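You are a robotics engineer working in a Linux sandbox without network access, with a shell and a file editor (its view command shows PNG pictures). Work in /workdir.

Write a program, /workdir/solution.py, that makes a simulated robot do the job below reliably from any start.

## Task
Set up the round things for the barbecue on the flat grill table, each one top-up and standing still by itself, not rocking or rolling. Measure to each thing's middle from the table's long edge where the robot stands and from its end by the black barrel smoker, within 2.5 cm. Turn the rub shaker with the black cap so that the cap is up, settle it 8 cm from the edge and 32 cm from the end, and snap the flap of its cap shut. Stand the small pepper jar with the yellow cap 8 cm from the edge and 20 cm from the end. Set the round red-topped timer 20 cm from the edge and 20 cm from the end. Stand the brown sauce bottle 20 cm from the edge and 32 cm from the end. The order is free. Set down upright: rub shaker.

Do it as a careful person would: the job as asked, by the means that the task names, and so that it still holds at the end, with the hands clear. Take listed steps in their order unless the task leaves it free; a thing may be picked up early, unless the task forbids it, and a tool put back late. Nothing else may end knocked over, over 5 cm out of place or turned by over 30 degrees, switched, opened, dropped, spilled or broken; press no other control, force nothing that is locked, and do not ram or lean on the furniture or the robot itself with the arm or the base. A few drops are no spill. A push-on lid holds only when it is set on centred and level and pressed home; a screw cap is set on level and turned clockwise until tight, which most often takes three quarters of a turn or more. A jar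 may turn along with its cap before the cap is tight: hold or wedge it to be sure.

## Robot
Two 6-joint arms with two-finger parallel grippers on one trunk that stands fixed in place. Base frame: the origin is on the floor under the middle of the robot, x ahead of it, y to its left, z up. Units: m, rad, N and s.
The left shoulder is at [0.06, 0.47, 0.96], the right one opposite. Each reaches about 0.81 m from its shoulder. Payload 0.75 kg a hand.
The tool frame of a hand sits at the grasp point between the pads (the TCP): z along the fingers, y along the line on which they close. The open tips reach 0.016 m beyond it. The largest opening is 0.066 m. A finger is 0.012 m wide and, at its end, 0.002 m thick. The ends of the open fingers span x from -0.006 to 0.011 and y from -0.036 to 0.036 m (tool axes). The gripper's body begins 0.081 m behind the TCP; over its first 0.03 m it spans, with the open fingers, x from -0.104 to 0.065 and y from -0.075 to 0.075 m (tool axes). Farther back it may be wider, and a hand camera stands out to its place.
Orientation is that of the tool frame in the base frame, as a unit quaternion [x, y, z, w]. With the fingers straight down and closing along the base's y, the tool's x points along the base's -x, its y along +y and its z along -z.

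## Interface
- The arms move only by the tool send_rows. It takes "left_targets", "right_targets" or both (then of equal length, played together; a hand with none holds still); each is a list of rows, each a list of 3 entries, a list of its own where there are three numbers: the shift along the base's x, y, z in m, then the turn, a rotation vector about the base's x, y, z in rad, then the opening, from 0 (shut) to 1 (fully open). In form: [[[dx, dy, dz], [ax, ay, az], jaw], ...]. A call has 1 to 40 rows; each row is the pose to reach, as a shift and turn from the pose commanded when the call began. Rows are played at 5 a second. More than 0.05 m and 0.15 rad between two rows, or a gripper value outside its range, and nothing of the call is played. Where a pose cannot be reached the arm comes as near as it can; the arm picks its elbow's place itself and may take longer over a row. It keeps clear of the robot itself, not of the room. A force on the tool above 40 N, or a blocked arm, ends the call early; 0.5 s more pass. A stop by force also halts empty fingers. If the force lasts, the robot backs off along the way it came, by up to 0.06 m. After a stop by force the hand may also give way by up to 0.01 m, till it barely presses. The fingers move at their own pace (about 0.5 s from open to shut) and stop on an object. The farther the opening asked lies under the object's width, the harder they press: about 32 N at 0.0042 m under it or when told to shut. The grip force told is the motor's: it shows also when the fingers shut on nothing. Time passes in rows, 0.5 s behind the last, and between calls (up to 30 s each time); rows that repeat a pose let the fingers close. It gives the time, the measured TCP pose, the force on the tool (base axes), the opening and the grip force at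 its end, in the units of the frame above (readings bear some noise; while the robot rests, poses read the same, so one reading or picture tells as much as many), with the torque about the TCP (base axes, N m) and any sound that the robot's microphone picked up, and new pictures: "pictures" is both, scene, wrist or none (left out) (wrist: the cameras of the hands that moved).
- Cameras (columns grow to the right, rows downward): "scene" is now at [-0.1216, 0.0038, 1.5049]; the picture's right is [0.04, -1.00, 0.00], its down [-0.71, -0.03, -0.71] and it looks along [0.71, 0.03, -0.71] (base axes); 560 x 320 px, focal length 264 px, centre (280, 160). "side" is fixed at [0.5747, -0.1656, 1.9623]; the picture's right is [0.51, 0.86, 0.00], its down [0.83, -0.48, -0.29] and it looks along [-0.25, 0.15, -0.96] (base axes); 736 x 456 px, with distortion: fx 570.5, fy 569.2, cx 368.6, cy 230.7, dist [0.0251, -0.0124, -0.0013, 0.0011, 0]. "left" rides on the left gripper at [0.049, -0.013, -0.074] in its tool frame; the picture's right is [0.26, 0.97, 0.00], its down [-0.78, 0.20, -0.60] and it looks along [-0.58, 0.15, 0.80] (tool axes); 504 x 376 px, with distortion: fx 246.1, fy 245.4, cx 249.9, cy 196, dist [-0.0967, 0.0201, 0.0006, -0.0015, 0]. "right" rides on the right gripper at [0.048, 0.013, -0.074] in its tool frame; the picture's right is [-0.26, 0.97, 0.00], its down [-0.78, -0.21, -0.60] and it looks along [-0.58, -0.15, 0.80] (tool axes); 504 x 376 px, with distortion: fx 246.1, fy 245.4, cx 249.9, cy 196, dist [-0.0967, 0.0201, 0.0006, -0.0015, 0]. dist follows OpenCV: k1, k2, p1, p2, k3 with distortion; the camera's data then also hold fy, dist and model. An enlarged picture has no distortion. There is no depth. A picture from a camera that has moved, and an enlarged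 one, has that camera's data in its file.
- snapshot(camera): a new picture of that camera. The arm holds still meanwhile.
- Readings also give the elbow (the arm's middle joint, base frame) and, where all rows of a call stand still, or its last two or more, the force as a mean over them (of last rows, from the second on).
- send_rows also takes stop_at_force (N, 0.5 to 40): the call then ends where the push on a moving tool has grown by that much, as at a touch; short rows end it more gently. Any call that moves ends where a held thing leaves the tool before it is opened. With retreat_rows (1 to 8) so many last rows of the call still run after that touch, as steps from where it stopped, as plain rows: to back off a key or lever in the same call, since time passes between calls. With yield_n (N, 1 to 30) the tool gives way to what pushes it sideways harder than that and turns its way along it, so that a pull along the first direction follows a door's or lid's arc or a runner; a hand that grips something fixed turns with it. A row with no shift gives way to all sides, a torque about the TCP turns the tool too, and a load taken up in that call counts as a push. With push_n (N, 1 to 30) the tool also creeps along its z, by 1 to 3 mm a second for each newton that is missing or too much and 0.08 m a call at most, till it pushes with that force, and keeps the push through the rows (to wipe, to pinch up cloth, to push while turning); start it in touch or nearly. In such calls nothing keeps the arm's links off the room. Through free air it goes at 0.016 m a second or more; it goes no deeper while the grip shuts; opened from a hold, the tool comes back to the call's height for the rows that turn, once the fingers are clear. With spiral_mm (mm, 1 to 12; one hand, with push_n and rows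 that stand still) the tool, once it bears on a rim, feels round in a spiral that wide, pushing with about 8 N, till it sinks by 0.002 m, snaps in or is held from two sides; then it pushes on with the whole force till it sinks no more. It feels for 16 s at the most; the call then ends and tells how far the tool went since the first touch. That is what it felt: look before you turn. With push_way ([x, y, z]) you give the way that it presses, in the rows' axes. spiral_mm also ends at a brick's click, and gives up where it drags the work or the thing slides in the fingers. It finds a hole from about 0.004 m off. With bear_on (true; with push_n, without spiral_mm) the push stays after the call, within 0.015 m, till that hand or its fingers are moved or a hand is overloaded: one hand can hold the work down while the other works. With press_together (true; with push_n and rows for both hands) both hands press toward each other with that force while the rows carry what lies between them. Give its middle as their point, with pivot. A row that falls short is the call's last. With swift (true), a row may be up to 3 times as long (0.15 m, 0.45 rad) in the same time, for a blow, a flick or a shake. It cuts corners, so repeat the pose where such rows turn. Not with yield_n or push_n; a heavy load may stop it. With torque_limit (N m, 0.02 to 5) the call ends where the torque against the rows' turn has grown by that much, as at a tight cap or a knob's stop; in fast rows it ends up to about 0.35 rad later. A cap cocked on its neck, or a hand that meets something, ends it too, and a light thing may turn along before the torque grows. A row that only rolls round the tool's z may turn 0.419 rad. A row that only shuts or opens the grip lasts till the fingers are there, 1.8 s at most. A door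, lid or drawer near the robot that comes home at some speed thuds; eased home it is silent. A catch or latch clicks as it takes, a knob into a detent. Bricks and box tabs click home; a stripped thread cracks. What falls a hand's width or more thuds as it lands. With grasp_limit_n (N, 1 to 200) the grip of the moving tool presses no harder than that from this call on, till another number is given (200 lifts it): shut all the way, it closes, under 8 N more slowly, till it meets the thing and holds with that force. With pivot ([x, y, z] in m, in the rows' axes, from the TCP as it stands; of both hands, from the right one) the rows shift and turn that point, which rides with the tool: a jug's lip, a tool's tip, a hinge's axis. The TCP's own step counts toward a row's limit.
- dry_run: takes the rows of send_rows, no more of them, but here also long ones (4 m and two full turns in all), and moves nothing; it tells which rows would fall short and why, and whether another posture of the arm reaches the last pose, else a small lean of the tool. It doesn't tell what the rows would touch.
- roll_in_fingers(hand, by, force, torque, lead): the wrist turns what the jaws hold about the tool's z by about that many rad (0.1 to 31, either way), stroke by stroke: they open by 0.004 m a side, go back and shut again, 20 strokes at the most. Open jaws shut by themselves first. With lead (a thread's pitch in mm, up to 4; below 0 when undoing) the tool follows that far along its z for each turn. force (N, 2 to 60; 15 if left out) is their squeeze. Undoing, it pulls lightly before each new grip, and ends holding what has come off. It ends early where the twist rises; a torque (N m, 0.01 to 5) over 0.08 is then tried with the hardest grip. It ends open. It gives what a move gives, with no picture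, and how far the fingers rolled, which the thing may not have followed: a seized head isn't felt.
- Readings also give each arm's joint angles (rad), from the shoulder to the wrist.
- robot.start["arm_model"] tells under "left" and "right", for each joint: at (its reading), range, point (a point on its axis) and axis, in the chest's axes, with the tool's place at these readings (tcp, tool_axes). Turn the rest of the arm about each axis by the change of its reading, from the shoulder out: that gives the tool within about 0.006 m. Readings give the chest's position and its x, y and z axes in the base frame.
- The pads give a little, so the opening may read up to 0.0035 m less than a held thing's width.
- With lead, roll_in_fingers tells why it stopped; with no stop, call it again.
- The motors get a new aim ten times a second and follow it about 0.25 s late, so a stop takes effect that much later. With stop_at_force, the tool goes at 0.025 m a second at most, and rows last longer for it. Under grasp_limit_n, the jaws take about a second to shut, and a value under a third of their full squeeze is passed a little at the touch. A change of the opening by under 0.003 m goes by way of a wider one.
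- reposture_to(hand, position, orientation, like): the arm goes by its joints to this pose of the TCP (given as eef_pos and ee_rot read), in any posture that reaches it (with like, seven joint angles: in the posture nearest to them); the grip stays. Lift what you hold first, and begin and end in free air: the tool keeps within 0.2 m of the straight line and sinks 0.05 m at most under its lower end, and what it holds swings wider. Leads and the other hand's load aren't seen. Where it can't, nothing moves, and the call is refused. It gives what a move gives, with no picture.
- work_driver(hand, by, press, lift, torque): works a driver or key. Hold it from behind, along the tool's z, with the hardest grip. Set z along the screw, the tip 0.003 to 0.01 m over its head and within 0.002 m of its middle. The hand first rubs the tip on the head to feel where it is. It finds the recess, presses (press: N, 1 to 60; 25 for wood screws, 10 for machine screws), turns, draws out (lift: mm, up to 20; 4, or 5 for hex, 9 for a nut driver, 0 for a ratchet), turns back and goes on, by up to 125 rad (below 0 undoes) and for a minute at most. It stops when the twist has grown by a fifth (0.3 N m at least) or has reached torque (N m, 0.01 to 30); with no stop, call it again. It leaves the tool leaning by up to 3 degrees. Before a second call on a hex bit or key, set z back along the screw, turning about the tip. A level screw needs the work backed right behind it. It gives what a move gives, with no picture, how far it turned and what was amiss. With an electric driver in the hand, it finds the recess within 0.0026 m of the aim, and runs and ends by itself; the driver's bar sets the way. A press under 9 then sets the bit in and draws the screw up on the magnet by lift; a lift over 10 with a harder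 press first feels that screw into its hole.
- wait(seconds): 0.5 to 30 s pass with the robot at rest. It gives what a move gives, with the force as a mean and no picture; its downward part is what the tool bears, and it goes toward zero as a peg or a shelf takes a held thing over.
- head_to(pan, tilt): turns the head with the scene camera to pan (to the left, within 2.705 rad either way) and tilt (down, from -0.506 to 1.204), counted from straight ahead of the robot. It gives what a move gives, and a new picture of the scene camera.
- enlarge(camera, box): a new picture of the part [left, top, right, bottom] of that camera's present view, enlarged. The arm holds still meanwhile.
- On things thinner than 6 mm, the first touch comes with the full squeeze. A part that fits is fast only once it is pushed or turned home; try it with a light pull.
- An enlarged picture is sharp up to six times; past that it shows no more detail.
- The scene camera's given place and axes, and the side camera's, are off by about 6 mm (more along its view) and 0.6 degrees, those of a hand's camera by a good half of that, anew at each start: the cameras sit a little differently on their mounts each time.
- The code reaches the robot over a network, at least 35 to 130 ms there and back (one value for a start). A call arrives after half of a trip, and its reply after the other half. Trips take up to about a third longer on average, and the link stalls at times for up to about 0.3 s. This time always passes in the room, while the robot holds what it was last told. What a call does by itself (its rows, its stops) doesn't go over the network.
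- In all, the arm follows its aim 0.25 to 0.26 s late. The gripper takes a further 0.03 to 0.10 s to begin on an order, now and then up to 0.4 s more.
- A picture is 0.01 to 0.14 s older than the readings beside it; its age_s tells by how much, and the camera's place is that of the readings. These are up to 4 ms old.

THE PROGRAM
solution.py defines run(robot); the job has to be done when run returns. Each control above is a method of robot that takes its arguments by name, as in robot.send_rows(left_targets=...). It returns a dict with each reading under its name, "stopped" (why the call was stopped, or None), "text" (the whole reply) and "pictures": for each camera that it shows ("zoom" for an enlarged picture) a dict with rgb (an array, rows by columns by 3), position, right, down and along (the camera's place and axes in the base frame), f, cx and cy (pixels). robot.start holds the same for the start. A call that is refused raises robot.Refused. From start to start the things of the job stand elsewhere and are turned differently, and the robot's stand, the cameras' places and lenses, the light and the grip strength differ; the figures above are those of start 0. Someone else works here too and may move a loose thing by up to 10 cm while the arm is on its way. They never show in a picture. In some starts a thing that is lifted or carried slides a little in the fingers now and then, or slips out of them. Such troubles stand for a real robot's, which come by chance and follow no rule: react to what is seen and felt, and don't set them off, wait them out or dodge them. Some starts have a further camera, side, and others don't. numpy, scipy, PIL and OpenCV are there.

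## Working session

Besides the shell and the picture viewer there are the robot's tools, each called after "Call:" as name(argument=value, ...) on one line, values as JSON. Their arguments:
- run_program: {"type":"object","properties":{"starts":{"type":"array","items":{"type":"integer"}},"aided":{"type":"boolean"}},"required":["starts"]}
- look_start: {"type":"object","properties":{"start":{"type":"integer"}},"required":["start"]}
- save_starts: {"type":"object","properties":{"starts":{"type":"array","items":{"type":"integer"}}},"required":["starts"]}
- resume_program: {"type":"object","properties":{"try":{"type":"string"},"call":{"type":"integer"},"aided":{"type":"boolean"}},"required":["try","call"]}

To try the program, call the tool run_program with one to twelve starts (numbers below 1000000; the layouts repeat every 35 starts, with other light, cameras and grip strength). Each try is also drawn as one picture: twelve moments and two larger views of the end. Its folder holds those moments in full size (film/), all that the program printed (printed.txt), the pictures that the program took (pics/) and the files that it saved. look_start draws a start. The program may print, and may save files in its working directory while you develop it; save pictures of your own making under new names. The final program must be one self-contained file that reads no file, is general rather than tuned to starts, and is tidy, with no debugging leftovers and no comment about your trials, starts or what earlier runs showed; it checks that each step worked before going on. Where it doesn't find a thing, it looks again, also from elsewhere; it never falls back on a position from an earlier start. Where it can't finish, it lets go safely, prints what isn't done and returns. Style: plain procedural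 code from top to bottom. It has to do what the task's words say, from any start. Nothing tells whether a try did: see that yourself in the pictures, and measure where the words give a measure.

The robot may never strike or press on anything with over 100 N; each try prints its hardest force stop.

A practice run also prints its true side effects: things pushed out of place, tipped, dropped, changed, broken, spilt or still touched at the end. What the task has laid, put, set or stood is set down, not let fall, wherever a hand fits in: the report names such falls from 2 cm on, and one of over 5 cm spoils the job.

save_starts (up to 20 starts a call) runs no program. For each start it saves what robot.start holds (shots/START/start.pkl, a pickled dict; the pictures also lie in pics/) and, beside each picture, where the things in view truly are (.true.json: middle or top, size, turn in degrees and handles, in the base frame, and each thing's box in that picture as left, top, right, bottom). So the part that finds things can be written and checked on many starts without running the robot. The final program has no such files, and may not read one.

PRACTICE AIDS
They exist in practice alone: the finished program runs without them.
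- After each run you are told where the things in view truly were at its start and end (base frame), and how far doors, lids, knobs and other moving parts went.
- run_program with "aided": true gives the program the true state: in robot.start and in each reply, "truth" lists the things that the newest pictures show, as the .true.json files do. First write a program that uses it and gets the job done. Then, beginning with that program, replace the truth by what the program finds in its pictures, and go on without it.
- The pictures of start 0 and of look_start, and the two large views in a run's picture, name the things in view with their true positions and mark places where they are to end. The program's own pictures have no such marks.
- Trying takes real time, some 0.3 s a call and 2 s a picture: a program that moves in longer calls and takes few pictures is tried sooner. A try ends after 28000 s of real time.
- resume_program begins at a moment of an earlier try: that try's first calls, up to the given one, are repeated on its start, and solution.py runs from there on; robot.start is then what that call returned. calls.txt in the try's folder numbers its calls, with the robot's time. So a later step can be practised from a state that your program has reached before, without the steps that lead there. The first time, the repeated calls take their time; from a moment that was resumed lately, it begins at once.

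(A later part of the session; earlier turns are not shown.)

```bash
cd /workdir; cat dev/p3_motion.py dev/p4_plan.py
```

```text
# ---------------------------------------------------------------- the arms
# Both arms are described by the right arm's joint directions; MIRROR converts the readings.

HANDS = ("left", "right")
SHOULDER = {"left": np.array([0.06, 0.47, 0.96]), "right": np.array([0.06, -0.47, 0.96])}
MIRROR = {"left": np.array([-1, 1, 1, -1, 1, -1]), "right": np.ones(6)}
UPPER_ARM, FOREARM, WRIST_TO_TCP = np.array([0.0596, 0.0, 0.3]), 0.3, 0.2
JOINT_LOW = np.array([-2.0, -1.6, 0.45, -2.9, 0.22, -2.95])
JOINT_HIGH = np.array([2.0, 1.15, 2.8, 2.9, 2.12, 2.95])
PARKED = np.array([0.0, -0.337, 1.585, 0.0, 1.9, 0.0])
FRICTION = np.array([0.003, 0.0155, 0.0065, 0.004, 0.005, 0.002])  # how far a moving joint trails


def euler(order, angles):
    flat = np.reshape(angles, (-1, len(order)))
    return Rotation.from_euler(order, flat).as_matrix().reshape(np.shape(angles)[:-1] + (3, 3))


def arm_pose(hand, joints):
    """TCP, tool frame and elbow for these joint angles."""
    elbow = SHOULDER[hand] + euler("ZY", joints[..., :2]) @ UPPER_ARM
    forearm = euler("ZY", np.stack([joints[..., 0], joints[..., 1] + joints[..., 2]], axis=-1))
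    frame = forearm @ euler("ZYZ", joints[..., 3:])
    return elbow + FOREARM * forearm[..., 2] + WRIST_TO_TCP * frame[..., 2], frame, elbow


def joints_for(hand, tcp, frame):
    """Joint angles for these tool poses, with the elbow up and the wrist bent down."""
    wrist = tcp - WRIST_TO_TCP * frame[..., 2] - SHOULDER[hand]
    upper, crook = np.linalg.norm(UPPER_ARM), np.arctan2(UPPER_ARM[0], UPPER_ARM[2])
    bend = np.arccos(np.clip((dot(wrist, wrist)[..., 0] - upper ** 2 - FOREARM ** 2)
                             / (2 * upper * FOREARM), -1, 1))
    swing = np.arctan2(wrist[..., 1], wrist[..., 0])
    lean = (np.arctan2(np.hypot(wrist[..., 0], wrist[..., 1]), wrist[..., 2])
            - np.arctan2(FOREARM * np.sin(bend), upper + FOREARM * np.cos(bend)))
    m = np.swapaxes(euler("ZY", np.stack([swing, lean + bend], axis=-1)), -1, -2) @ frame
    return np.stack([swing, lean - crook, bend + crook, np.arctan2(m[..., 1, 2], m[..., 0, 2]),
                     np.arccos(np.clip(m[..., 2, 2], -1, 1)), np.arctan2(m[..., 2, 1], -m[..., 2, 0])], axis=-1)


def read_pose(state, hand):
    reply = state["reply"]
    return np.array(reply[hand + "_eef_pos"]), Rotation.from_quat(reply[hand + "_ee_rot"]).as_matrix()


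def read_joints(state, hand):
    return np.delete(state["reply"][hand + "_joint angles"], 2) * MIRROR[hand]


def send_poses(robot, state, hand, tcps, frames):
    """Play tool poses as rows, the first being the pose commanded now; tells whether all were played."""
    poses = [(tcps[0], frames[0])]
    for tcp, frame in zip(tcps[1:], frames[1:]):
        last, shift, spin = poses[-1], tcp - poses[-1][0], turn_between(poses[-1][1], frame)
        count = int(max(np.linalg.norm(shift) / 0.045, np.linalg.norm(spin) / 0.14)) + 1
        poses += [(last[0] + shift * t, turn(spin * t) @ last[1]) for t in np.arange(1, count + 1) / count]
    while len(poses) > 1:
        rows = [[(tcp - poses[0][0]).tolist(), turn_between(poses[0][1], frame).tolist(), state["jaw"][hand]]
                for tcp, frame in poses[1:41]]
        rows = list(itertools.takewhile(lambda row: np.linalg.norm(row[1]) < 2.8, rows))
        state["reply"] = robot.send_rows(**{hand + "_targets": rows})
        state["heard"] += "".join(line for line in state["reply"]["text"].splitlines() if line.startswith("heard"))
        if state["reply"]["stopped"]:
            return False
        poses = poses[len(rows):]
    return True


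def play_path(robot, state, hand, path, pace):
    """Play these joint angles, at most pace a row, leading each joint by its friction."""
    path = np.vstack([read_joints(state, hand), path])
    tcps, frames, _ = arm_pose(hand, path)
    effort = np.max([np.linalg.norm(np.diff(tcps, axis=0), axis=1) / pace,
                     np.linalg.norm(turn_between(frames[:-1], frames[1:]), axis=1) / min(4.5 * pace, 0.12),
                     np.abs(np.diff(path, axis=0)).max(1) / 0.16], axis=0)
    progress = np.concatenate([[0], np.cumsum(effort + 1e-6)])
    count = int(progress[-1]) + 3
    row = np.arange(count)
    times = np.concatenate([[0], np.cumsum(np.minimum(np.minimum(row + 1, count - row) / 3, 1))])
    times = np.append(times, times[-1]) * progress[-1] / times[-1]
    path = np.stack([np.interp(times, progress, joint) for joint in path.T], axis=1)
    leads = [state["lead"][hand]]
    for step in np.diff(path, axis=0):
        leads.append(np.clip(leads[-1] + 6 * step, -FRICTION, FRICTION))
    played = send_poses(robot, state, hand, *arm_pose(hand, path + leads)[:2])
    moved = read_joints(state, hand) - path[0]
    stuck = np.clip(leads[-1] + path[-1] - path[0], -FRICTION, FRICTION)
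    nudged = np.where(np.abs(moved) > 0.0015, np.sign(moved) * FRICTION, stuck)
    state["lead"][hand] = played * np.where(np.ptp(path, axis=0) < FRICTION, nudged, leads[-1])
    return played


def follow(robot, state, hand, path, pace):
    """Move through these joint angles. Friction alone can trip the force stop, so go on slower after one."""
    for _ in range(3):
        if play_path(robot, state, hand, path, pace):
            return True
        if "force" not in state["reply"]["stopped"]:
            break
        path, pace = path[np.abs(path - read_joints(state, hand)).sum(1).argmin():], pace / 2
    return False


def straight(hand, tcp, frame, end_tcp, end_frame, count=10):
    """Joint angles along the straight line between two tool poses, without the first."""
    t = np.linspace(0, 1, count + 1)[1:, None]
    return joints_for(hand, tcp + t * (end_tcp - tcp), turn(t * turn_between(frame, end_frame)) @ frame)


def move_to(robot, state, hand, tcp, frame, pace=0.02, within=None):
    """Move straight to a pose; with within, go on until the reading lies that near."""
    for _ in range(3):
        if not follow(robot, state, hand, straight(hand, *read_pose(state, hand), tcp, frame), pace):
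            return False
        if within is None or np.linalg.norm(read_pose(state, hand)[0] - tcp) < within:
            break
    return np.linalg.norm(read_pose(state, hand)[0] - tcp) < 0.03


def set_jaw(robot, state, hand, jaw, rows=2):
    """Open or shut the fingers evenly over so many rows; gives the opening read."""
    steps = list(np.linspace(state["jaw"][hand], jaw, rows + 1)[1:]) + [jaw, jaw]
    state["reply"] = robot.send_rows(**{hand + "_targets": [[[0, 0, 0], [0, 0, 0], float(s)] for s in steps]})
    state["jaw"][hand] = jaw
    return state["reply"][hand + "_width"]


def overhead(hand, tcp, frame):
    """Joint angles that hold the hand as it is, high above the table and drawn in if need be."""
    inward = unit((SHOULDER[hand] - tcp + WRIST_TO_TCP * frame[:, 2]) * [1, 1, 0])
    top = np.array([tcp[0], tcp[1], max(tcp[2], TABLE_Z + 0.29)])
    joints = joints_for(hand, top + np.arange(0, 0.2, 0.01)[:, None] * inward, frame)
    return joints[np.argmax(joints[:, 2] > 0.6)]


def swing(start, end):
    """Joint angles on the way between two postures, leaning back halfway to stay high."""
    t = np.linspace(0, 1, 25)[1:, None]
    return start + t * (end - start) - np.sin(np.pi * t) * [0, min(0.25, np.abs(end - start).max() / 4), 0, 0, 0, 0]


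def way_down(hand, tcp, frame):
    """Joint angles from overhead down to this pose."""
    top = overhead(hand, tcp, frame)
    return np.vstack([top, straight(hand, arm_pose(hand, top)[0], frame, tcp, frame)])


def way_up(state, hand):
    return way_down(hand, *read_pose(state, hand))[-2::-1]


def reach_for(robot, state, hand, tcp, frame):
    """Go up, over the things and down to this pose."""
    up, down = way_up(state, hand), way_down(hand, tcp, frame)
    return follow(robot, state, hand, np.vstack([up, swing(up[-1], down[0]), down[1:]]), 0.035)


def park(robot, state, hand):
    """Take the hand up and out of the head camera's way."""
    if np.abs(read_joints(state, hand) - PARKED).max() > 0.15:
        up = way_up(state, hand)
        follow(robot, state, hand, np.vstack([up, swing(up[-1], PARKED)]), 0.035)


# ---------------------------------------------------------------- planning

# Height on the thing's axis at which it is held, and the fingers' slants that suit it.
GRIP = {"shaker": 0.072, "jar": 0.060, "timer": 0.026, "bottle": 0.156}
SLANTS = {"shaker": (0.55, 0.4, 0.7), "jar": (0.85, 0.7, 1.0, 0.55, 1.15),
          "timer": (0.95, 0.8, 1.1, 1.25, 0.68), "bottle": (0.65, 0.5, 0.8, 0.95, 0.35)}
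LYING_GRIP = {**GRIP, "bottle": 0.1}
LYING_SLANTS = (0.4, 0.25, 0.1, 0.55, 0.7)
LOOKS = (0.14, 0.08, 0.047)  # distances before the grasp at which the hand camera looks
BACK_OFF = 0.065
MAP_MARGIN, MAP_CELL, MAP_SIZE = 0.1, 0.004, (220, 260)  # the grid on which clutter is noted

# Balls that cover the open hand: x, y, z in the tool frame and radius. The fingers come first.
FINGER_BALLS = [(x, y * side, z, r) for side in (1, -1) for x, y, z, r in (
    (0.003, 0.035, 0.011, 0.006), (0.002, 0.040, -0.005, 0.011),
    (0.0, 0.046, -0.026, 0.018), (0.0, 0.053, -0.052, 0.024))]
BODY_BALLS = [(0, y, -0.1, 0.028) for y in (-0.055, -0.02, 0.02, 0.055)] + [
    (0, 0.056, -0.078, 0.025), (0, -0.056, -0.078, 0.025), (0.05, 0.011, -0.08, 0.016),
    (0.05, -0.011, -0.08, 0.016), (-0.045, 0, -0.115, 0.025), (-0.078, 0, -0.108, 0.032),
    (0, 0, -0.145, 0.035), (0, 0, -0.2, 0.035)]
HAND_BALLS = np.array(FINGER_BALLS + BODY_BALLS)


def gap_to_clutter(table, points):
    """Distance to whatever else is on the table."""
    cells = np.rint((points[..., :2] - table["corner"][:2] + MAP_MARGIN) / MAP_CELL).astype(int)
    i, j = np.moveaxis(np.clip(cells, 0, np.array(MAP_SIZE) - 1), -1, 0)
    return np.min([np.hypot(gaps[i, j], np.maximum(points[..., 2] - TABLE_Z - height, 0))
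                   for height, gaps in table["clutter"].items()], axis=0)


def crowding(gaps, wanted, least):
    """Cost of the narrowest gap in each path: none beyond wanted, endless under least."""
    gap = gaps.reshape(len(gaps), -1).min(1)
    return np.where(gap < least, np.inf, (np.maximum(wanted - gap, 0) / wanted) ** 2)


def path_cost(table, things, hand, paths, own=None, load=None):
    """How awkward or crowded each path of joint angles is. The fingers may touch the thing own;
    load holds the balls of a carried thing."""
    tcps, frames, elbows = arm_pose(hand, paths)
    balls = HAND_BALLS if load is None else np.vstack([HAND_BALLS, load])
    wrists = tcps - WRIST_TO_TCP * frames[..., 2]
    forearm = wrists[:, :, None] + np.array([0.17, 0.34, 0.5])[:, None] * (elbows - wrists)[:, :, None]
    points = np.concatenate([tcps[:, :, None] + balls[:, :3] @ np.swapaxes(frames, -1, -2), forearm], axis=2)
    radii = np.append(balls[:, 3], [0.037] * 3)
    cost = np.zeros(len(paths))
    for name, pose in things.items():
        gaps = gap_to_thing(name, pose, points) - radii
        if name == own:
            cost += crowding(gaps[..., len(FINGER_BALLS):], 0.012, 0.002)
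        else:
            cost += 6 * crowding(gaps, 0.03, 0.003)
    heights = points[..., 2] - TABLE_Z
    cost += crowding(heights - radii, 0.008, 0.002)
    cost += crowding(gap_to_clutter(table, points) - radii, 0.012, -np.inf)
    cost += 3 * crowding(np.maximum(points[..., 0] - 0.19, heights - 0.033) - radii, 0.04, 0.026)
    cost += crowding(np.minimum(paths - JOINT_LOW, JOINT_HIGH - paths), 0.15, 0) * 0.6
    cost += crowding(1 - np.abs(np.diff(paths, axis=1)), 0.5, 0)
    return cost + 0.05 * np.abs(paths[..., 3]).max(1)


def grasp_frames(axis, ways, slant, flip):
    """Tool frames that come at an axis along ways, slanted towards the thing's foot."""
    z = np.cos(slant) * ways - np.sin(slant) * axis
    y = flip * np.cross(axis, ways)
    return np.stack([np.cross(y, z), y, z], axis=-1)


def backing_paths(hand, tcp, frames, distance):
    """For each frame, the joint angles from tcp back along the fingers, and a little way up."""
    backs = np.linspace(0, distance, 6)[:, None]
    tcps = np.concatenate([tcp - backs * frames[:, None, :, 2],
                           tcp - distance * frames[:, None, :, 2] + 0.04 * UP], axis=1)
    return joints_for(hand, tcps, frames[:, None])


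def load_balls(name, foot, axis):
    """Small balls around a held thing whose foot and axis are given in the tool frame."""
    across = unit(np.cross(axis, [0, 1, 0]))
    angles = np.arange(8)[:, None] * np.pi / 4
    ring = RADIUS[name] * (np.cos(angles) * across + np.sin(angles) * np.cross(axis, across))
    points = (foot + np.linspace(0, HEIGHT[name], 4)[:, None, None] * axis + ring).reshape(-1, 3)
    return np.c_[points, np.zeros(len(points))]


def plan_carry(table, others, hand, load, start, end):
    """The cheapest low way between two tool poses for a held thing: (cost, joint angles)."""
    t = np.linspace(0, 1, 21)[:, None]
    frames = turn(t * turn_between(start[1], end[1])) @ start[1]
    hang = -(frames[:, 2] @ load[:, :3].T).min(1)
    aside = unit(np.cross(UP, end[0] - start[0]))
    options = list(itertools.product((0.025, 0.042, 0.08, 0.125, 0.165, 0.22), (0, -0.05, 0.05, -0.1, 0.1, -0.16, 0.16)))
    paths = []
    for lift, bow in options:
        tcps = start[0] + t * (end[0] - start[0]) + bow * np.sin(np.pi * t) * aside
        tcps[:, 2] = TABLE_Z + lift + hang
        paths.append(joints_for(hand, tcps, frames))
    costs = path_cost(table, others, hand, np.array(paths), load=load)
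    costs += [8 * lift + 2 * (lift > 0.05) + 2 * abs(bow) for lift, bow in options]
    return costs.min(), paths[costs.argmin()]


def plan_move(table, things, name, spot):
    """The cheapest way to stand a thing on spot, or None."""
    foot, axis = things[name]
    others = {other: pose for other, pose in things.items() if other != name}
    around = heading(np.arange(0, 2 * np.pi, np.pi / 18))
    if standing(things[name]):
        level, ways, slants, flips, bias = GRIP[name], around, SLANTS[name], (1,), np.zeros(len(around))
    else:
        rolls = np.array([0, -0.2, 0.2, -0.4, 0.4])
        ways = turn(rolls[:, None] * axis) @ unit(axis * axis[2] - UP)
        level, slants, flips, bias = LYING_GRIP[name], LYING_SLANTS, (1, -1), 3 * rolls ** 2
    start, end = foot + level * axis, spot + level * UP
    pairs = []
    for hand, slant, flip in itertools.product(HANDS, slants, flips):
        picks, puts = grasp_frames(axis, ways, slant, flip), grasp_frames(UP, around, slant, flip)
        pick_costs = path_cost(table, things, hand, backing_paths(hand, start, picks, LOOKS[0]), name) + bias
        for tried in table["failed"]:
            if tried["hand"] == hand and np.linalg.norm(tried["start"] - start) < 0.015:
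                pick_costs += 1.5 * (picks[:, :, 2] @ tried["pick"][:, 2] > 0.96)
        if np.isinf(pick_costs.min()):
            continue
        put_costs = path_cost(table, {**others, name: (spot, UP)}, hand,
                              backing_paths(hand, end, puts, BACK_OFF), name)
        twist = np.arccos(np.clip(ways @ around.T, -1, 1))
        costs = pick_costs[:, None] + put_costs + 0.1 * twist + 0.6 * abs(slant - slants[0])
        pairs += [(costs[i, j], hand, picks[i], puts[j])
                  for i in np.argsort(costs.min(1))[:3] for j in np.argsort(costs[i])[:3]]
    best = None
    for cost, hand, pick, put in sorted(pairs, key=lambda pair: pair[0])[:30]:
        if cost + 0.25 >= (best["cost"] if best else np.inf):
            break
        load = load_balls(name, pick.T @ (foot - start), pick.T @ axis)
        cost += plan_carry(table, others, hand, load, (start, pick), (end, put))[0]
        cost += path_cost(table, things, hand, way_down(hand, start - LOOKS[0] * pick[:, 2], pick)[None])[0]
        if cost < (best["cost"] if best else np.inf):
            best = {"cost": cost, "name": name, "hand": hand, "level": level, "start": start, "spot": spot,
                    "pick": pick, "put": put}
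    return best


def place_of(table, name):
    from_edge, from_end = PLACES[name]
    return table["corner"] + from_edge * table["inward"] + from_end * table["lengthwise"]


def is_free(things, name, spot, room):
    return all(gap_to_thing(other, pose, spot + 0.02 * UP) > RADIUS[name] + room
               for other, pose in things.items() if other != name)


def plan_order(table, things, names):
    """The first move of the cheapest order for these things, or None if none can go to its place."""
    known = {}

    def cheapest(done):
        if done not in known:
            scene = {**things, **{name: (place_of(table, name), UP) for name in done}}
            known[done] = (20.0 * (len(names) - len(done)), None)
            for name in names:
                if name in done or not is_free(scene, name, place_of(table, name), 0.012):
                    continue
                move = plan_move(table, scene, name, place_of(table, name))
                if move and move["cost"] + cheapest(done | {name})[0] < known[done][0] - 0.1:
                    known[done] = (move["cost"] + cheapest(done | {name})[0], move)
                    if known[done][0] < 1.3 * (len(names) - len(done)):
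                        break
        return known[done]

    return cheapest(frozenset())[1]


def plan_aside(table, things, names):
    """A move to a bare spot from which one of the things can then reach its place, or None."""
    spots = [table["corner"] + a * table["inward"] + b * table["lengthwise"]
             for a in np.arange(0.08, 0.42, 0.055) for b in np.arange(0.09, 0.6, 0.055)]
    moves = []
    for name, spot in itertools.product(names, spots):
        taken = {other: (place_of(table, other), UP) for other in PLACES}
        if (gap_to_clutter(table, spot) < RADIUS[name] + 0.015 or np.linalg.norm(spot - things[name][0]) < 0.05
                or not is_free(things, name, spot, 0.04) or not is_free(taken, name, spot, 0.02)):
            continue
        move = plan_move(table, things, name, spot)
        onward = move and plan_order(table, {**things, name: (spot, UP)}, names)
        if onward:
            moves.append((move["cost"] + onward["cost"], move))
            if moves[-1][0] < 3 or len(moves) > 5:
                break
    return min(moves, key=lambda pair: pair[0])[1] if moves else None
```

```bash
cd /workdir; cat dev/p5_look.py dev/p6_handle.py
```

```text
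# ---------------------------------------------------------------- looking

FOUND, SURE = 0.36, 0.5  # least score of a fit that counts as the thing, and one that leaves no doubt


def close_up(robot, camera, whole, points):
    """An enlarged view of the part of the picture whole that holds these points."""
    rows, columns = whole["free"].shape
    pixels = project(whole, np.asarray(points))
    low = np.clip(pixels.min(0) - 4, 0, [columns - 40, rows - 24])
    high = np.clip(pixels.max(0) + 4, low + [40, 24], [columns, rows])
    box = [int(low[0]), int(low[1]), int(high[0]), int(high[1])]
    return make_view(robot.enlarge(camera=camera, box=box)["pictures"]["zoom"])


def box_corners(low, high):
    return np.array(list(itertools.product(*zip(low, high))))


def table_corner(view, edge_range, end_range, stretch, slants):
    """The corner between the long edge and the smoker's end, and the directions along both."""
    strength, on_edge, inward = find_rim(view, edge_range, np.array([1.0, 0, 0]), stretch, slants)
    if strength < 0.004:
        return None
    strength, on_end, _ = find_rim(view, end_range, np.array([0, 1.0, 0]),
                                   (on_edge[0] + 0.07, on_edge[0] + 0.26), slants)
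    if strength < 0.004:
        return None
    lengthwise = np.cross(UP, inward)
    return {"corner": on_edge + ((on_end - on_edge) @ lengthwise) * lengthwise,
            "inward": inward, "lengthwise": lengthwise}


def find_table(robot, state):
    """Turn the head to the table and measure its corner, first roughly, then enlarged."""
    for pan, tilt in ((0.0, 0.87), (-0.35, 0.95), (0.3, 0.8)):
        state["reply"] = robot.head_to(pan=pan, tilt=tilt)
        state["scene"] = make_view(state["reply"]["pictures"]["scene"])
        rough = table_corner(state["scene"], (0.1, 0.45), (-0.9, 0.1), (-0.15, 0.5), np.arange(-0.1, 0.101, 0.005))
        if rough:
            x, y, _ = corner = rough["corner"]
            view = close_up(robot, "scene", state["scene"], box_corners(corner - [0.04, 0.04, 0], corner + [0.3, 0.55, 0]))
            table = table_corner(view, (x - 0.03, x + 0.03), (y - 0.03, y + 0.03), (y + 0.07, y + 0.5),
                                 np.arange(-0.1, 0.101, 0.003))
            if table:
                return dict(table, failed=[])
    return None


def work_area(table):
    """Low and high corner of the space in which the things are sought."""
    return table["corner"] + [0.01, 0.01, 0], table["corner"] + [0.66, 0.76, 0.17]


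def table_view(robot, state, table):
    """The head camera's enlarged view of the work area, with the arms marked as hiding it."""
    view = close_up(robot, "scene", state["scene"], box_corners(*work_area(table)))
    for hand in HANDS:
        tcp, frame, elbow = arm_pose(hand, read_joints(state, hand))
        wrist = tcp - WRIST_TO_TCP * frame[:, 2]
        points = np.vstack([tcp + HAND_BALLS[:, :3] @ frame.T, np.linspace(wrist, elbow, 8),
                            np.linspace(elbow, SHOULDER[hand], 8)])
        for point, radius in zip(points, np.append(HAND_BALLS[:, 3] + 0.008, [0.045] * 16)):
            depth = (point - view["eye"]) @ view["axes"][2]
            if depth > 0.1:
                cv2.circle(view["free"], project(view, point).astype(int).tolist(), int(view["f"] * radius / depth), 0, -1)
    return view


def find_things(view, names, low, high, known):
    """Poses of those of the named things that the view shows; the clearest fits claim their room first."""
    found = {}
    for least in (SURE, FOUND):
        for name in sorted(set(names) - set(found), key=lambda name: (name == "shaker", -HEIGHT[name])):
            fit = find_on_table(view, name, low, high, False, {**known, **found})
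            if fit[0] < SURE + 0.05:
                score, *pose = find_on_table(view, name, low, high, True, {**known, **found})
                fit = max(fit, (score - 0.05, *pose), key=lambda fit: fit[0])
            if fit[0] > least:
                found[name] = fit[1:]
    return found


def map_clutter(table, view, things):
    """Note how far each spot is from the flat things on the table, and from the taller bowl of sauce."""
    xs, ys = (table["corner"][k] - MAP_MARGIN + MAP_CELL * np.arange(MAP_SIZE[k]) for k in (0, 1))
    view = dict(view, free=view["free"].copy())
    for name, (foot, axis) in things.items():
        hull = cv2.convexHull(project(view, outline(name, foot, axis, view["eye"])[0]).astype(np.int32))
        cv2.fillPoly(view["free"], [hull], 0)
        cv2.polylines(view["free"], [hull], True, 0, 7)
    rgb, shown = from_above(view, view["rgb"], xs, ys, 0.012)
    ratio = rgb / np.median(rgb[40:85, 45:110].reshape(-1, 3), axis=0)
    flat = shown & ((np.ptp(ratio, axis=2) > 0.25 * ratio.max(2) + 0.05) | (ratio.min(2) > 1.55))
    brown, shown = from_above(view, view["colours"][..., COLOURS.index("brown")], xs, ys, 0.028)
    table["clutter"] = {}
    for height, marks, speck, around in ((0.03, flat, 2, 0), (0.055, shown & (brown > 0.5), 9, 0.028)):
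        marks[:25], marks[:, :25] = False, False
        marks = cv2.morphologyEx(marks.astype(np.uint8), cv2.MORPH_OPEN, np.ones((speck, speck), np.uint8))
        table["clutter"][height] = np.clip(MAP_CELL * cv2.distanceTransform(1 - marks, cv2.DIST_L2, 5) - around, 0, 1)


def hand_view(robot, state, hand):
    """A new view from the hand's camera, whose mount is gauged by the open fingers in it."""
    view = make_view(robot.snapshot(camera=hand)["pictures"][hand])
    tcp, frame = read_pose(state, hand)
    view["eye"], view["axes"] = frame.T @ (view["eye"] - tcp), view["axes"] @ frame
    if state["jaw"][hand] == 1:
        state["mounts"][hand].append(fit_mount(view))
    eyes, axes, quality = (np.array(column) for column in zip(*state["mounts"][hand]))
    weights = np.maximum(quality, 0.01) ** 8
    view["eye"] = np.average(eyes, axis=0, weights=weights)
    view["axes"] = Rotation.from_matrix(axes).mean(weights).as_matrix()
    hide_fingers(view, state["reply"][hand + "_width"])
    view["eye"], view["axes"] = tcp + frame @ view["eye"], view["axes"] @ frame.T
    return view


def other_views(robot, state, table):
    """Further views of the table, one after the other, for things that the head camera misses."""
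    low, high = work_area(table)
    yield close_up(robot, "scene", state["scene"], box_corners(low - [0, 0.05, 0], high + [0.15, 0.3, 0]))
    if "side" in robot.start["pictures"]:
        yield make_view(robot.snapshot(camera="side")["pictures"]["side"])
    for hand in HANDS:
        toward = unit(((low + high) / 2 - SHOULDER[hand]) * [1, 1, 0])
        frame = grasp_frames(UP, toward, 1.3, 1)
        reach_for(robot, state, hand, SHOULDER[hand] + 0.36 * toward + 0.16 * UP, frame)
        view = hand_view(robot, state, hand)
        park(robot, state, hand)
        yield view


def survey(robot, state, table):
    """Where the things are now; one that is not found is left out."""
    low, high = work_area(table)
    view = table_view(robot, state, table)
    things = find_things(view, PLACES, low, high, {})
    further = other_views(robot, state, table)
    while len(things) < len(PLACES) and (other := next(further, None)):
        things.update(find_things(other, set(PLACES) - set(things), low, high + [0.1, 0.3, 0], things))
    map_clutter(table, view, things)
    return things


def shifted_things(robot, state, table, things):
    """Those of these things that the head camera now plainly sees somewhere else, with their new poses."""
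    view = table_view(robot, state, table)
    shifted = {}
    for name, (foot, axis) in things.items():
        in_sight = lookup(view, project(view, outline(name, foot, axis, view["eye"])[0]))[2].mean() > 0.7
        if in_sight and likeness(view, name, foot[None], axis[None])[0] < 0.45:
            others = {other: pose for other, pose in things.items() if other != name}
            pose = find_things(view, [name], foot - 0.2, foot + 0.2, others).get(name)
            if pose and np.linalg.norm(pose[0] - foot) > 0.015:
                shifted[name] = pose
    return shifted


# ---------------------------------------------------------------- handling

# Openings that the fingers may read when they hold each thing.
HELD_WIDTH = {"shaker": (0.044, 0.059), "jar": (0.03, 0.047), "timer": (0.052, 0.0645), "bottle": (0.034, 0.0635)}


def merge_looks(looks, axis):
    """Where a point lies by the arm's readings, and the small turn by which they misread the hand.

    Each look holds the TCP, the point and the thing's axis as they appeared from the hand camera.
    """
    rows, values = [np.c_[np.zeros((3, 3)), np.eye(3)] / 0.05], [np.zeros(3)]
    for tcp, point, seen_axis in looks:
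        error = 0.0003 + 0.012 * np.linalg.norm(point - tcp)
        rows += [np.c_[np.eye(3), np.cross(point - tcp, -np.eye(3)).T] / error,
                 np.c_[np.zeros((3, 3)), np.cross(axis, -np.eye(3)).T] / 0.02]
        values += [point / error, (seen_axis - axis) / 0.02]
    solution = np.linalg.lstsq(np.vstack(rows), np.concatenate(values), rcond=None)[0]
    return solution[:3], turn(solution[3:])


def look_at(robot, state, hand, name, pose, level, looks):
    """Add a look at the point at this level of the thing's axis; gives merge_looks, or None if unseen."""
    foot, axis = pose
    point, skew = merge_looks(looks, axis) if looks else (foot + level * axis, np.eye(3))
    tcp = read_pose(state, hand)[0]
    expected = tcp + skew @ (point - level * axis - tcp)
    score, foot, seen_axis = find_near(hand_view(robot, state, hand), name, expected, skew @ axis,
                                       0.01 if looks else 0.03)
    if score < FOUND - 0.06:
        return None
    looks.append((tcp, foot + level * seen_axis, seen_axis))
    return merge_looks(looks, axis)


def back_away(robot, state, hand, distance):
    tcp, frame = read_pose(state, hand)
    move_to(robot, state, hand, tcp - distance * frame[:, 2], frame, 0.015)


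def take(robot, state, table, things, move):
    """Come at the thing under the hand camera's guidance and grip it; gives the grip, or None."""
    name, hand, frame, level = move["name"], move["hand"], move["pick"], move["level"]
    point, axis, skew, looks = move["start"], things[name][1], np.eye(3), []
    if not reach_for(robot, state, hand, point - LOOKS[0] * frame[:, 2], frame):
        return None
    for back in LOOKS:
        if looks and not move_to(robot, state, hand, point - back * frame[:, 2], skew @ frame, within=0.003):
            return None
        if shifted_things(robot, state, table, things):
            return None
        merged = look_at(robot, state, hand, name, things[name], level, looks)
        if merged is None or np.linalg.norm(merged[0] - move["start"]) > 0.045:
            return None
        point, skew = merged
    if not (move_to(robot, state, hand, point - 0.036 * frame[:, 2], skew @ frame, 0.008, within=0.0015)
            and move_to(robot, state, hand, point, skew @ frame, 0.008, within=0.004)):
        return None
    tcp = read_pose(state, hand)[0]
    width = set_jaw(robot, state, hand, 0.0, 4)
    if not HELD_WIDTH[name][0] < width < HELD_WIDTH[name][1]:
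        return None
    return {"foot": frame.T @ (point - tcp) * [1, 0, 1] - level * frame.T @ axis, "axis": frame.T @ axis,
            "skew": frame.T @ skew @ frame, "offset": point - move["start"], "width": width}


def holds(state, hand, grip):
    return abs(state["reply"][hand + "_width"] - grip["width"]) < 0.005


def lower_until_borne(robot, state, hand, depth):
    """Go down in small steps until something stops the hand, then ease off to a light touch."""
    start, frame = read_pose(state, hand)
    for sunk in np.arange(0.004, depth, 0.004):
        tcp = read_pose(state, hand)[0]
        move_to(robot, state, hand, np.append(start[:2], tcp[2] - 0.004), frame, 0.004)
        short = sunk - (start - read_pose(state, hand)[0])[2]
        if short > 0.006:
            return send_poses(robot, state, hand, [tcp, tcp + (short - 0.003) * UP], [frame, frame])
    return False


def carry(robot, state, table, things, move, grip):
    """Carry the held thing to just above its spot; tells whether it got there, still held as it was."""
    name, hand = move["name"], move["hand"]
    others = {other: pose for other, pose in things.items() if other != name}
    others.update(shifted_things(robot, state, table, others))
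    tcp, frame = read_pose(state, hand)
    goal = move["spot"] - move["put"] @ grip["foot"]
    cost, path = plan_carry(table, others, hand, load_balls(name, grip["foot"], grip["axis"]),
                            (tcp - grip["offset"], frame @ grip["skew"].T), (goal, move["put"]))
    if np.isinf(cost) or not is_free(others, name, move["spot"], 0.008):
        return False
    tcps, frames, _ = arm_pose(hand, path)
    tcps, frames = tcps + grip["offset"], frames @ grip["skew"]
    return (move_to(robot, state, hand, tcps[0], frames[0], 0.01, within=0.006) and holds(state, hand, grip)
            and follow(robot, state, hand, joints_for(hand, tcps, frames), 0.018) and holds(state, hand, grip)
            and move_to(robot, state, hand, goal + grip["offset"] + 0.016 * UP, frames[-1], 0.008, within=0.003)
            and holds(state, hand, grip))


def let_go(robot, state, hand):
    """Lower whatever the hand holds until it is borne, open the fingers and take the hand away."""
    holding = state["jaw"][hand] < 1 and state["reply"][hand + "_width"] > 0.015
    if holding:
        lower_until_borne(robot, state, hand, read_pose(state, hand)[0][2] - TABLE_Z)
        set_jaw(robot, state, hand, 1.0, 6)
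    if read_pose(state, hand)[0][2] < TABLE_Z + 0.25:
        back_away(robot, state, hand, BACK_OFF)
    park(robot, state, hand)
    if state["jaw"][hand] < 1:
        set_jaw(robot, state, hand, 1.0)


def move_thing(robot, state, table, things, move):
    """Make one planned move; tells whether the thing was stood on its spot."""
    grip = take(robot, state, table, things, move)
    arrived = bool(grip) and carry(robot, state, table, things, move, grip)
    let_go(robot, state, move["hand"])
    if not arrived:
        table["failed"].append(move)
    return arrived
```

```bash
cd /workdir; cat dev/p7_flap.py dev/p8_run.py dev/hooks.py dev/build.sh dev/t9.py dev/t6.py dev/sum.sh
```

```text
# ---------------------------------------------------------------- the shaker's flap
# The flap is a half disc with a tab, hinged across the middle of the cap's top.

FLAP_WAYS = np.arange(0, 2 * np.pi, np.pi / 24)  # headings in which it may point when shut
FLAP_ANGLES = np.radians(np.arange(10, 131, 10))
FINGERTIP = np.array([[x, y, 0.016] for x in (-0.003, 0.009) for y in (-0.002, 0.002)])  # of the shut fingers


def flap_outline(top, axis, way, angle):
    arc = np.linspace(0, 1.3, 8)
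    half = np.vstack([0.0245 * np.c_[np.cos(arc), np.sin(arc)], [0.0065, 0.030]])
    flat = np.vstack([half, half[::-1] * [-1, 1]])
    hinge = unit(np.cross(axis, way))
    return top + flat[:, :1] * hinge + flat[:, 1:] * (np.cos(angle) * np.cross(hinge, axis) + np.sin(angle) * axis)


def flap_evidence(view, foot, axis):
    """For each way and angle, the area of the flap above the cap that stands out, less that which doesn't.

    Gives None if the background looks too much like the cap to tell.
    """
    top, shape = foot + HEIGHT["shaker"] * axis, view["free"].shape

    def covered(points):
        return cv2.fillPoly(np.zeros(shape, np.uint8), [np.rint(16 * points).astype(np.int32)], 1, shift=4) > 0

    def hull(points):
        return covered(cv2.convexHull(project(view, points).astype(np.float32))[:, 0])

    ring = heading(FLAP_WAYS)
    open_air = ~hull(np.vstack([top + 0.0285 * ring + 0.001 * axis, foot + 0.045 * ring]))
    reach = hull(np.vstack([top + 0.033 * ring + 0.012 * axis, top + 0.018 * ring + 0.036 * axis, top + 0.03 * ring]))
    border = (cv2.dilate(reach.astype(np.uint8), np.ones((9, 9), np.uint8)) > 0) & open_air & ~reach
    cap = hull(top - 0.012 * axis + 0.018 * ring)
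    if not border.any() or not cap.any() or view["free"][reach].mean() < 0.9:
        return None
    rgb, unlike = cv2.GaussianBlur(view["rgb"], (0, 0), 0.9), np.zeros(shape)
    distances = np.linalg.norm(rgb[reach | cap][:, None] - rgb[border][::2], axis=2)
    unlike[reach | cap] = ramp(np.percentile(distances, 6, axis=1), 0.04, 0.1)
    if unlike[cap].mean() < 0.75:
        return None
    worth = (2 * unlike - 1) * open_air * ((top - view["eye"]) @ view["axes"][2] / view["f"]) ** 2
    return np.array([[worth[covered(project(view, flap_outline(top, axis, way, angle)))].sum()
                      for angle in FLAP_ANGLES] for way in ring])


def side_poses(table, things):
    """Poses from which a hand camera sees the shaker's cap from the side, the best first."""
    top, ways = things["shaker"][0] + HEIGHT["shaker"] * UP, heading(np.arange(0, 2 * np.pi, np.pi / 12))
    behind = top + np.linspace(0.05, 0.4, 15)[:, None] * ways[:, None]
    hidden = sum(3 * crowding(gap_to_thing(name, pose, behind), 0.06, -np.inf)
                 for name, pose in things.items() if name == "bottle")
    poses = []
    for hand, slant in itertools.product(HANDS, (0.3, 0.45, 0.6)):
        frames = grasp_frames(UP, ways, slant, 1)
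        tcps = top - 0.075 * ways + 0.02 * slant * UP
        paths = np.array([way_down(hand, tcp, frame) for tcp, frame in zip(tcps, frames)])
        costs = path_cost(table, things, hand, paths) + hidden + slant + 0.7 * np.maximum(-ways[:, 1], 0)
        poses += zip(costs, itertools.repeat(hand), tcps, frames, ways)
    return [pose[1:] for pose in sorted(poses, key=lambda pose: pose[0]) if np.isfinite(pose[0])]


def find_flap(robot, state, table, things):
    """Look at the cap from two sides. Gives the flap's way and angle, angle 0 if shut; None if unseen."""
    tried, evidence, last = [], [], None
    for hand, tcp, frame, way in side_poses(table, things):
        if len(evidence) == 2 or len(tried) == 4 or any(way @ other > 0.8 for other in tried):
            continue
        if last not in (None, hand):
            park(robot, state, last)
        tried, last = tried + [way], hand
        if reach_for(robot, state, hand, tcp, frame):
            view = hand_view(robot, state, hand)
            score, foot, axis = find_near(view, "shaker", *things["shaker"], 0.03)
            seen = flap_evidence(view, foot, axis) if score > FOUND else None
            evidence += [] if seen is None else [seen]
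    for hand in HANDS:
        park(robot, state, hand)
    if not evidence:
        return None
    mean = np.mean(evidence, axis=0)
    i, j = np.unravel_index(mean.argmax(), mean.shape)
    return heading(FLAP_WAYS[i]), FLAP_ANGLES[j] if mean[i, j] > 15e-6 else 0.0


def plan_push(table, things, way):
    """The hand and the frame, nearly upright, with which to push the flap shut; None if none reaches."""
    top, pushes = things["shaker"][0] + HEIGHT["shaker"] * UP, []
    around = heading(np.arange(0, 2 * np.pi, np.pi / 12))
    for hand, lean in itertools.product(HANDS, (0, 0.15, 0.3, 0.45)):
        frames = grasp_frames(UP, around, np.pi / 2 - lean, 1)
        costs = path_cost(table, things, hand, backing_paths(hand, top + 0.016 * UP, frames, 0.1), "shaker")
        pushes += zip(costs + lean * (1 - 0.5 * around @ way), itertools.repeat(hand), frames)
    cost, hand, frame = min(pushes, key=lambda push: push[0])
    return (hand, frame) if np.isfinite(cost) else None


def push_flap(robot, state, things, hand, frame, way, angle):
    """Push the flap shut with the fingertips; tells whether it clicked.

    The tips go down a spiral that closes in on the hinge, so they bear down and don't tip the shaker.
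    """
    top, skew, looks = things["shaker"][0] + HEIGHT["shaker"] * UP, np.eye(3), []
    if not reach_for(robot, state, hand, top - 0.1 * frame[:, 2], frame):
        return False
    for back in (0.1, 0.065):
        move_to(robot, state, hand, top - back * frame[:, 2], skew @ frame, within=0.006)
        merged = look_at(robot, state, hand, "shaker", things["shaker"], HEIGHT["shaker"], looks)
        if merged is None:
            return False
        top, skew = merged
    set_jaw(robot, state, hand, 0.0)
    tip = FINGERTIP @ frame.T
    tip = tip.mean(0) + np.ptp(tip @ way) / 2 * way
    angles = np.linspace(angle + 0.35, 0.3, 8)[:, None]
    radii = np.minimum(0.0155 + 0.008 * angles, 0.027)
    tcps, frame = top - tip + radii * (np.cos(angles) * way + np.sin(angles) * UP), skew @ frame
    state["heard"] = ""
    if (move_to(robot, state, hand, tcps[0] + 0.014 * UP, frame, 0.008, within=0.002)
            and move_to(robot, state, hand, tcps[0], frame, 0.005, within=0.002)
            and follow(robot, state, hand, joints_for(hand, tcps, frame), 0.003)):
        lower_until_borne(robot, state, hand, 0.024)
    move_to(robot, state, hand, read_pose(state, hand)[0] + 0.06 * UP, frame, 0.01)
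    set_jaw(robot, state, hand, 1.0)
    return "click" in state["heard"]


def shut_flap(robot, state, table, things):
    """Push the flap shut if it is open and look at it again; tells whether it is shut."""
    flap = find_flap(robot, state, table, things)
    push = flap and flap[1] > 0 and plan_push(table, things, flap[0])
    if push:
        clicked = push_flap(robot, state, things, *push, *flap)
        park(robot, state, push[0])
        flap = find_flap(robot, state, table, things) if clicked else flap
        return flap is None or flap[1] == 0
    return flap is not None and flap[1] == 0


# ---------------------------------------------------------------- the job

ROUNDS = 18
TOLERANCE = 0.025


def misplacement(table, name, pose):
    return np.linalg.norm((pose[0] - place_of(table, name))[:2]) if standing(pose) else np.inf


def set_up(robot, state, undone):
    """Survey and act in turns until all is as asked; undone always names what is not."""
    for hand in HANDS:
        park(robot, state, hand)
    table = find_table(robot, state)
    if table is None:
        print("The table's corner was not found.")
        return
    settings, flap_shut = dict.fromkeys(PLACES, 0), False
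    for turns_left in range(ROUNDS, -1, -1):
        things = survey(robot, state, table)
        errors = {name: misplacement(table, name, pose) for name, pose in things.items()}
        undone[:] = [f"the {name} is not on its place" for name in PLACES if errors.get(name, np.inf) > TOLERANCE]
        undone += [] if flap_shut else ["the shaker's flap is not shut"]
        if turns_left == 0:
            return
        names = [name for name in things if errors[name] > min(0.011 + 0.003 * settings[name], 0.022)]
        move = names and (plan_order(table, things, names) or plan_aside(table, things, names))
        if move:
            settings[move["name"]] += move_thing(robot, state, table, things, move)
            flap_shut = flap_shut and move["name"] != "shaker"
        elif not flap_shut and np.isfinite(errors.get("shaker", np.inf)):
            flap_shut = shut_flap(robot, state, table, things)
        else:
            return


def run(robot):
    state = {"reply": robot.start, "heard": "", "jaw": dict.fromkeys(HANDS, 1.0),
             "lead": {hand: np.zeros(6) for hand in HANDS}, "mounts": {hand: [] for hand in HANDS}}
    undone = ["nothing is set up"]
    try:
        set_up(robot, state, undone)
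    except robot.Refused as refusal:
        print("The robot refused a call:", refusal)
        for hand in HANDS:
            with contextlib.suppress(robot.Refused):
                let_go(robot, state, hand)
    print("Not done: " + "; ".join(undone) + "." if undone else "All four things stand on their places, flap shut.")


# ---- development hooks
import time as _time, pickle as _pickle
np.set_printoptions(precision=4, suppress=True, linewidth=200)
import builtins as _b
_F=open('log.txt','w')
def print(*a):
    _b.print(*a,file=_F,flush=True)
    if str(a[0]).startswith(('Not done','All four','The ')): _b.print(*a)
_LOG=[]; _T={'calls':0,'views':[], 'truth':{}}
def _mm(v): return (np.asarray(v)*1e3).round(1)
def _deg(v): return np.degrees(np.asarray(v)).round(1)
def _wrap(name,fn):
    orig=globals()[name]
    def w(*a,**k):
        r=orig(*a,**k); fn(r,*a,**k); return r
    globals()[name]=w
def _draw(view,fits,txt):
    im=(view['rgb']*255*(.6+.4*view['free'][...,None])).astype(np.uint8)
    for n,f,a in fits:
        if f is None: continue
        for p in project(view,outline(n,f,a,view['eye'])[0]):
            x,y=np.rint(p).astype(int)
            if 0<=x<im.shape[1] and 0<=y<im.shape[0]: im[y,x]=(0,255,255)
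    cv2.putText(im,txt,(3,14),0,.5,(255,255,0))
    cv2.imwrite('dbg_%03d_%02d.jpg'%(_T['calls'],len(_T['views'])),im[...,::-1]); _T['views'].append(0)
def _fn(r,view,name,foot,axis,reach,*a,**k):
    print(_T['calls'],'   near',name,'%.2f'%r[0],'vs expected',_mm(r[1]+r[2]*GRIP[name]-foot-axis*GRIP[name]),'axis',r[2].round(3))
    _draw(view,[(name,r[1],r[2])],'%s %.2f'%(name,r[0]))
    _LOG.append(('near',name,{k:((v*255).astype(np.uint8) if k=='rgb' else v) for k,v in view.items() if k!='colours'},foot,axis,reach,r))
_wrap('find_near',_fn)
def _ft(r,view,name,low,high,lying,*a,**k):
    _T.setdefault('sc',[]).append('%s%s %.2f'%(name,'~'*lying,r[0]))
_wrap('find_on_table',_ft)
def _fs(r,view,*a,**k):
    print(_T['calls'],'  find',*_T.pop('sc',[])); _draw(view,[(n,*p) for n,p in r.items()],'find')
    _LOG.append(('find',{k:((v*255).astype(np.uint8) if k=='rgb' else v) for k,v in view.items() if k!='colours'},a,r,dict(_T['truth'])))
_wrap('find_things',_fs)
def _sv(r,robot,state,table):
    print(_T['calls'],'SURVEY',{n:(_mm((p[0]-place_of(table,n))[:2]).tolist(),standing(p)) for n,p in r.items()})
    cv2.imwrite('clutter_%03d.png'%_T['calls'],np.clip(np.dstack([table['clutter'][h] for h in (.03,.03,.055)])*5000,0,255).astype(np.uint8)[::-1,::-1])
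_wrap('survey',_sv)
_wrap('find_table',lambda r,*a,**k:print('TABLE',r))
_wrap('shifted_things',lambda r,*a,**k:r and print('SHIFTED',r))
_wrap('look_at',lambda r,*a,**k:r and print('   merged',r[0],_deg(Rotation.from_matrix(r[1]).as_rotvec())))
def _pl(m,*a,**k):
    az=lambda R:np.degrees(np.arctan2(R[1,2],R[0,2]))
    if m: print('PLAN %s/%s c%.1f sl%.2f az%.0f>%.0f%s'%(m['name'],m['hand'][0],m['cost'],np.arcsin(-m['put'][2,2]),az(m['pick']),az(m['put']),'F' if m['put'][2,0]>0 else ''),m['spot'])
_mt=move_thing
def move_thing(robot,state,table,things,move):
    _pl(move); return _mt(robot,state,table,things,move)
def _fo(r,robot,state,hand,path,*a,**k):
    p,R,_=arm_pose(hand,path[-1]); p1,R1=read_pose(state,hand); y=state['reply']
    print(_T['calls'],'    mv',hand[0],p1,'err',_mm(p1-p),'lat %.1f'%_mm((p1-p)@R[:,1]),'%.1fdeg'%np.degrees(np.linalg.norm(turn_between(R,R1))),'F',y[hand+'_wrist_force'],'w',y[hand+'_width'],y['stopped'] or '',[l for l in y['text'].split('\n') if 'reach' in l] or '')
_wrap('play_path',_fo)
_wrap('set_jaw',lambda r,robot,state,hand,jaw,*a:print(_T['calls'],'    jaw',jaw,r,read_pose(state,hand)[0],state['reply'][hand+'_finger_force'],state['reply']['stopped'] or '',[l for l in state['reply']['text'].split('\n') if 'sound' in l or 'heard' in l] or ''))
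_wrap('take',lambda r,*a:print('TAKE',r and (_mm(r['foot']),_mm(r['offset']),_deg(Rotation.from_matrix(r['skew']).as_rotvec()))))
_wrap('carry',lambda r,*a:print('CARRY',r))
_wrap('lower_until_borne',lambda r,robot,state,hand,*a:print('   borne',r))
def _fe(r,view,foot,axis):
    if r is None: print('   flap: dark background'); return
    i,j=np.unravel_index(r.argmax(),r.shape); print('   flap',_deg(FLAP_WAYS[i]),_deg(FLAP_ANGLES[j]),'%.0f'%(r.max()*1e6))
_wrap('flap_evidence',_fe)
_wrap('find_flap',lambda r,*a:print('FLAP',r))
_wrap('push_flap',lambda r,*a:print('PUSH',r))
class _Proxy:
    def __init__(s,r): s._r=r; s.start=r.start; s.Refused=r.Refused
    def __getattr__(s,n):
        f=getattr(s._r,n)
        def g(*a,**k):
            _T['calls']+=1; y=f(*a,**k)
            if n=='send_rows' and any(w in y['text'] for w in ('click','thud','sound','heard','microphone')): print('      SOUND',[l for l in y['text'].split('\n') if any(w in l for w in ('click','thud','sound','heard','microphone'))])
            for t in y.get('truth') or []:
                key=(tuple(t.get('centre',())),t.get('tilt'),t.get('now'))
                if _T['truth'].get(t['name'],key)!=key and not (t['name'] in ('lid','black sifter cap') or 'now' in t and t['now']==_T['truth'][t['name']][2]): print('      TRUTH',t['name'],key)
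                _T['truth'][t['name']]=key
            return y
        return g
_run=run
def run(robot):
    try: _run(_Proxy(robot))
    finally:
        _pickle.dump(_LOG,open('log.pkl','wb')); print('cpu %.0f'%_time.process_time())
#!/bin/bash
cd /workdir; cat dev/p[0-9]_*.py > solution.py
[ "$1" = final ] || cat dev/hooks.py >> solution.py
python3 dev/check.py; wc -l solution.py
from t6 import *
for run in sys.argv[1:]:
  for n,v,f,a,reach,r in list(views(run,'shaker')):
    if a[2]>.5 and abs(v['axes'][2][2])<.6:
        t=time.time(); e=flap_evidence(v,*r[1:]); az=np.degrees(np.arctan2(*(r[1]-v['eye'])[1::-1]))
        if e is not None: i,j=np.unravel_index(e.argmax(),e.shape); print('az %.0f'%az,'flap',np.degrees([FLAP_WAYS[i],FLAP_ANGLES[j]]),round(e.max()*1e6),'%.1f'%(time.time()-t))
        else: print('az %.0f'%az,None)
import sys,time; sys.path.insert(0,'dev')
from lib import *
def views(run,name=None):
    for e in pickle.load(open(f'/workdir/runs/{run}/log.pkl','rb')):
        if e[0]=='near' and name in (None,e[1]):
            v=dict(e[2]); v['rgb']=v['rgb'].astype(np.float32)/255; v['colours']=colour_maps(v['rgb']); yield (e[1],v)+e[3:]
if __name__=='__main__':
  ims=[]
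  for n,v,f,a,reach,r in list(views('009_start5','shaker'))[:3]:
    p=r[1]+.09*r[2]; d=unit(p-v['eye']); best=None
    for dz in (-.03,-.02,-.01,0):
        a0=np.array([-1,.02,0.]); 
        f1,a1,s=refine(v,n,p+dz*d-.09*a0,a0,[.02]*3+[.05]*3); l=likeness(v,n,f1[None],a1[None])[0]
        print(dz,f1+.072*a1,a1,'%.2f %.2f'%(s,l))
        if best is None or s>best[0]: best=(s,f1,a1)
    ims.append(draw(v,[(n,*best[1:])],2)[:,250:750]); print()
  tile(ims,3)
#!/bin/bash
# brief log: plans, outcomes, stops, sounds
for r in "$@"; do echo "== $r"; grep -E 'PLAN|TAKE None|CARRY False|SHIFTED|stopped|blocked|left the|reach|SOUND|FLAP|PUSH|borne False|Not done|Error|cpu' /workdir/runs/$r/log.txt | sed -E -e 's/ err .*deg//' -e 's/\(the readings.*//' -e 's/stopped in (row [0-9]+).*passed its limit at/STOP \1/' -e 's/np.float64//' -e 's/array//g' -e 's/ +/ /g' | cut -c1-${W:-130}; done
```

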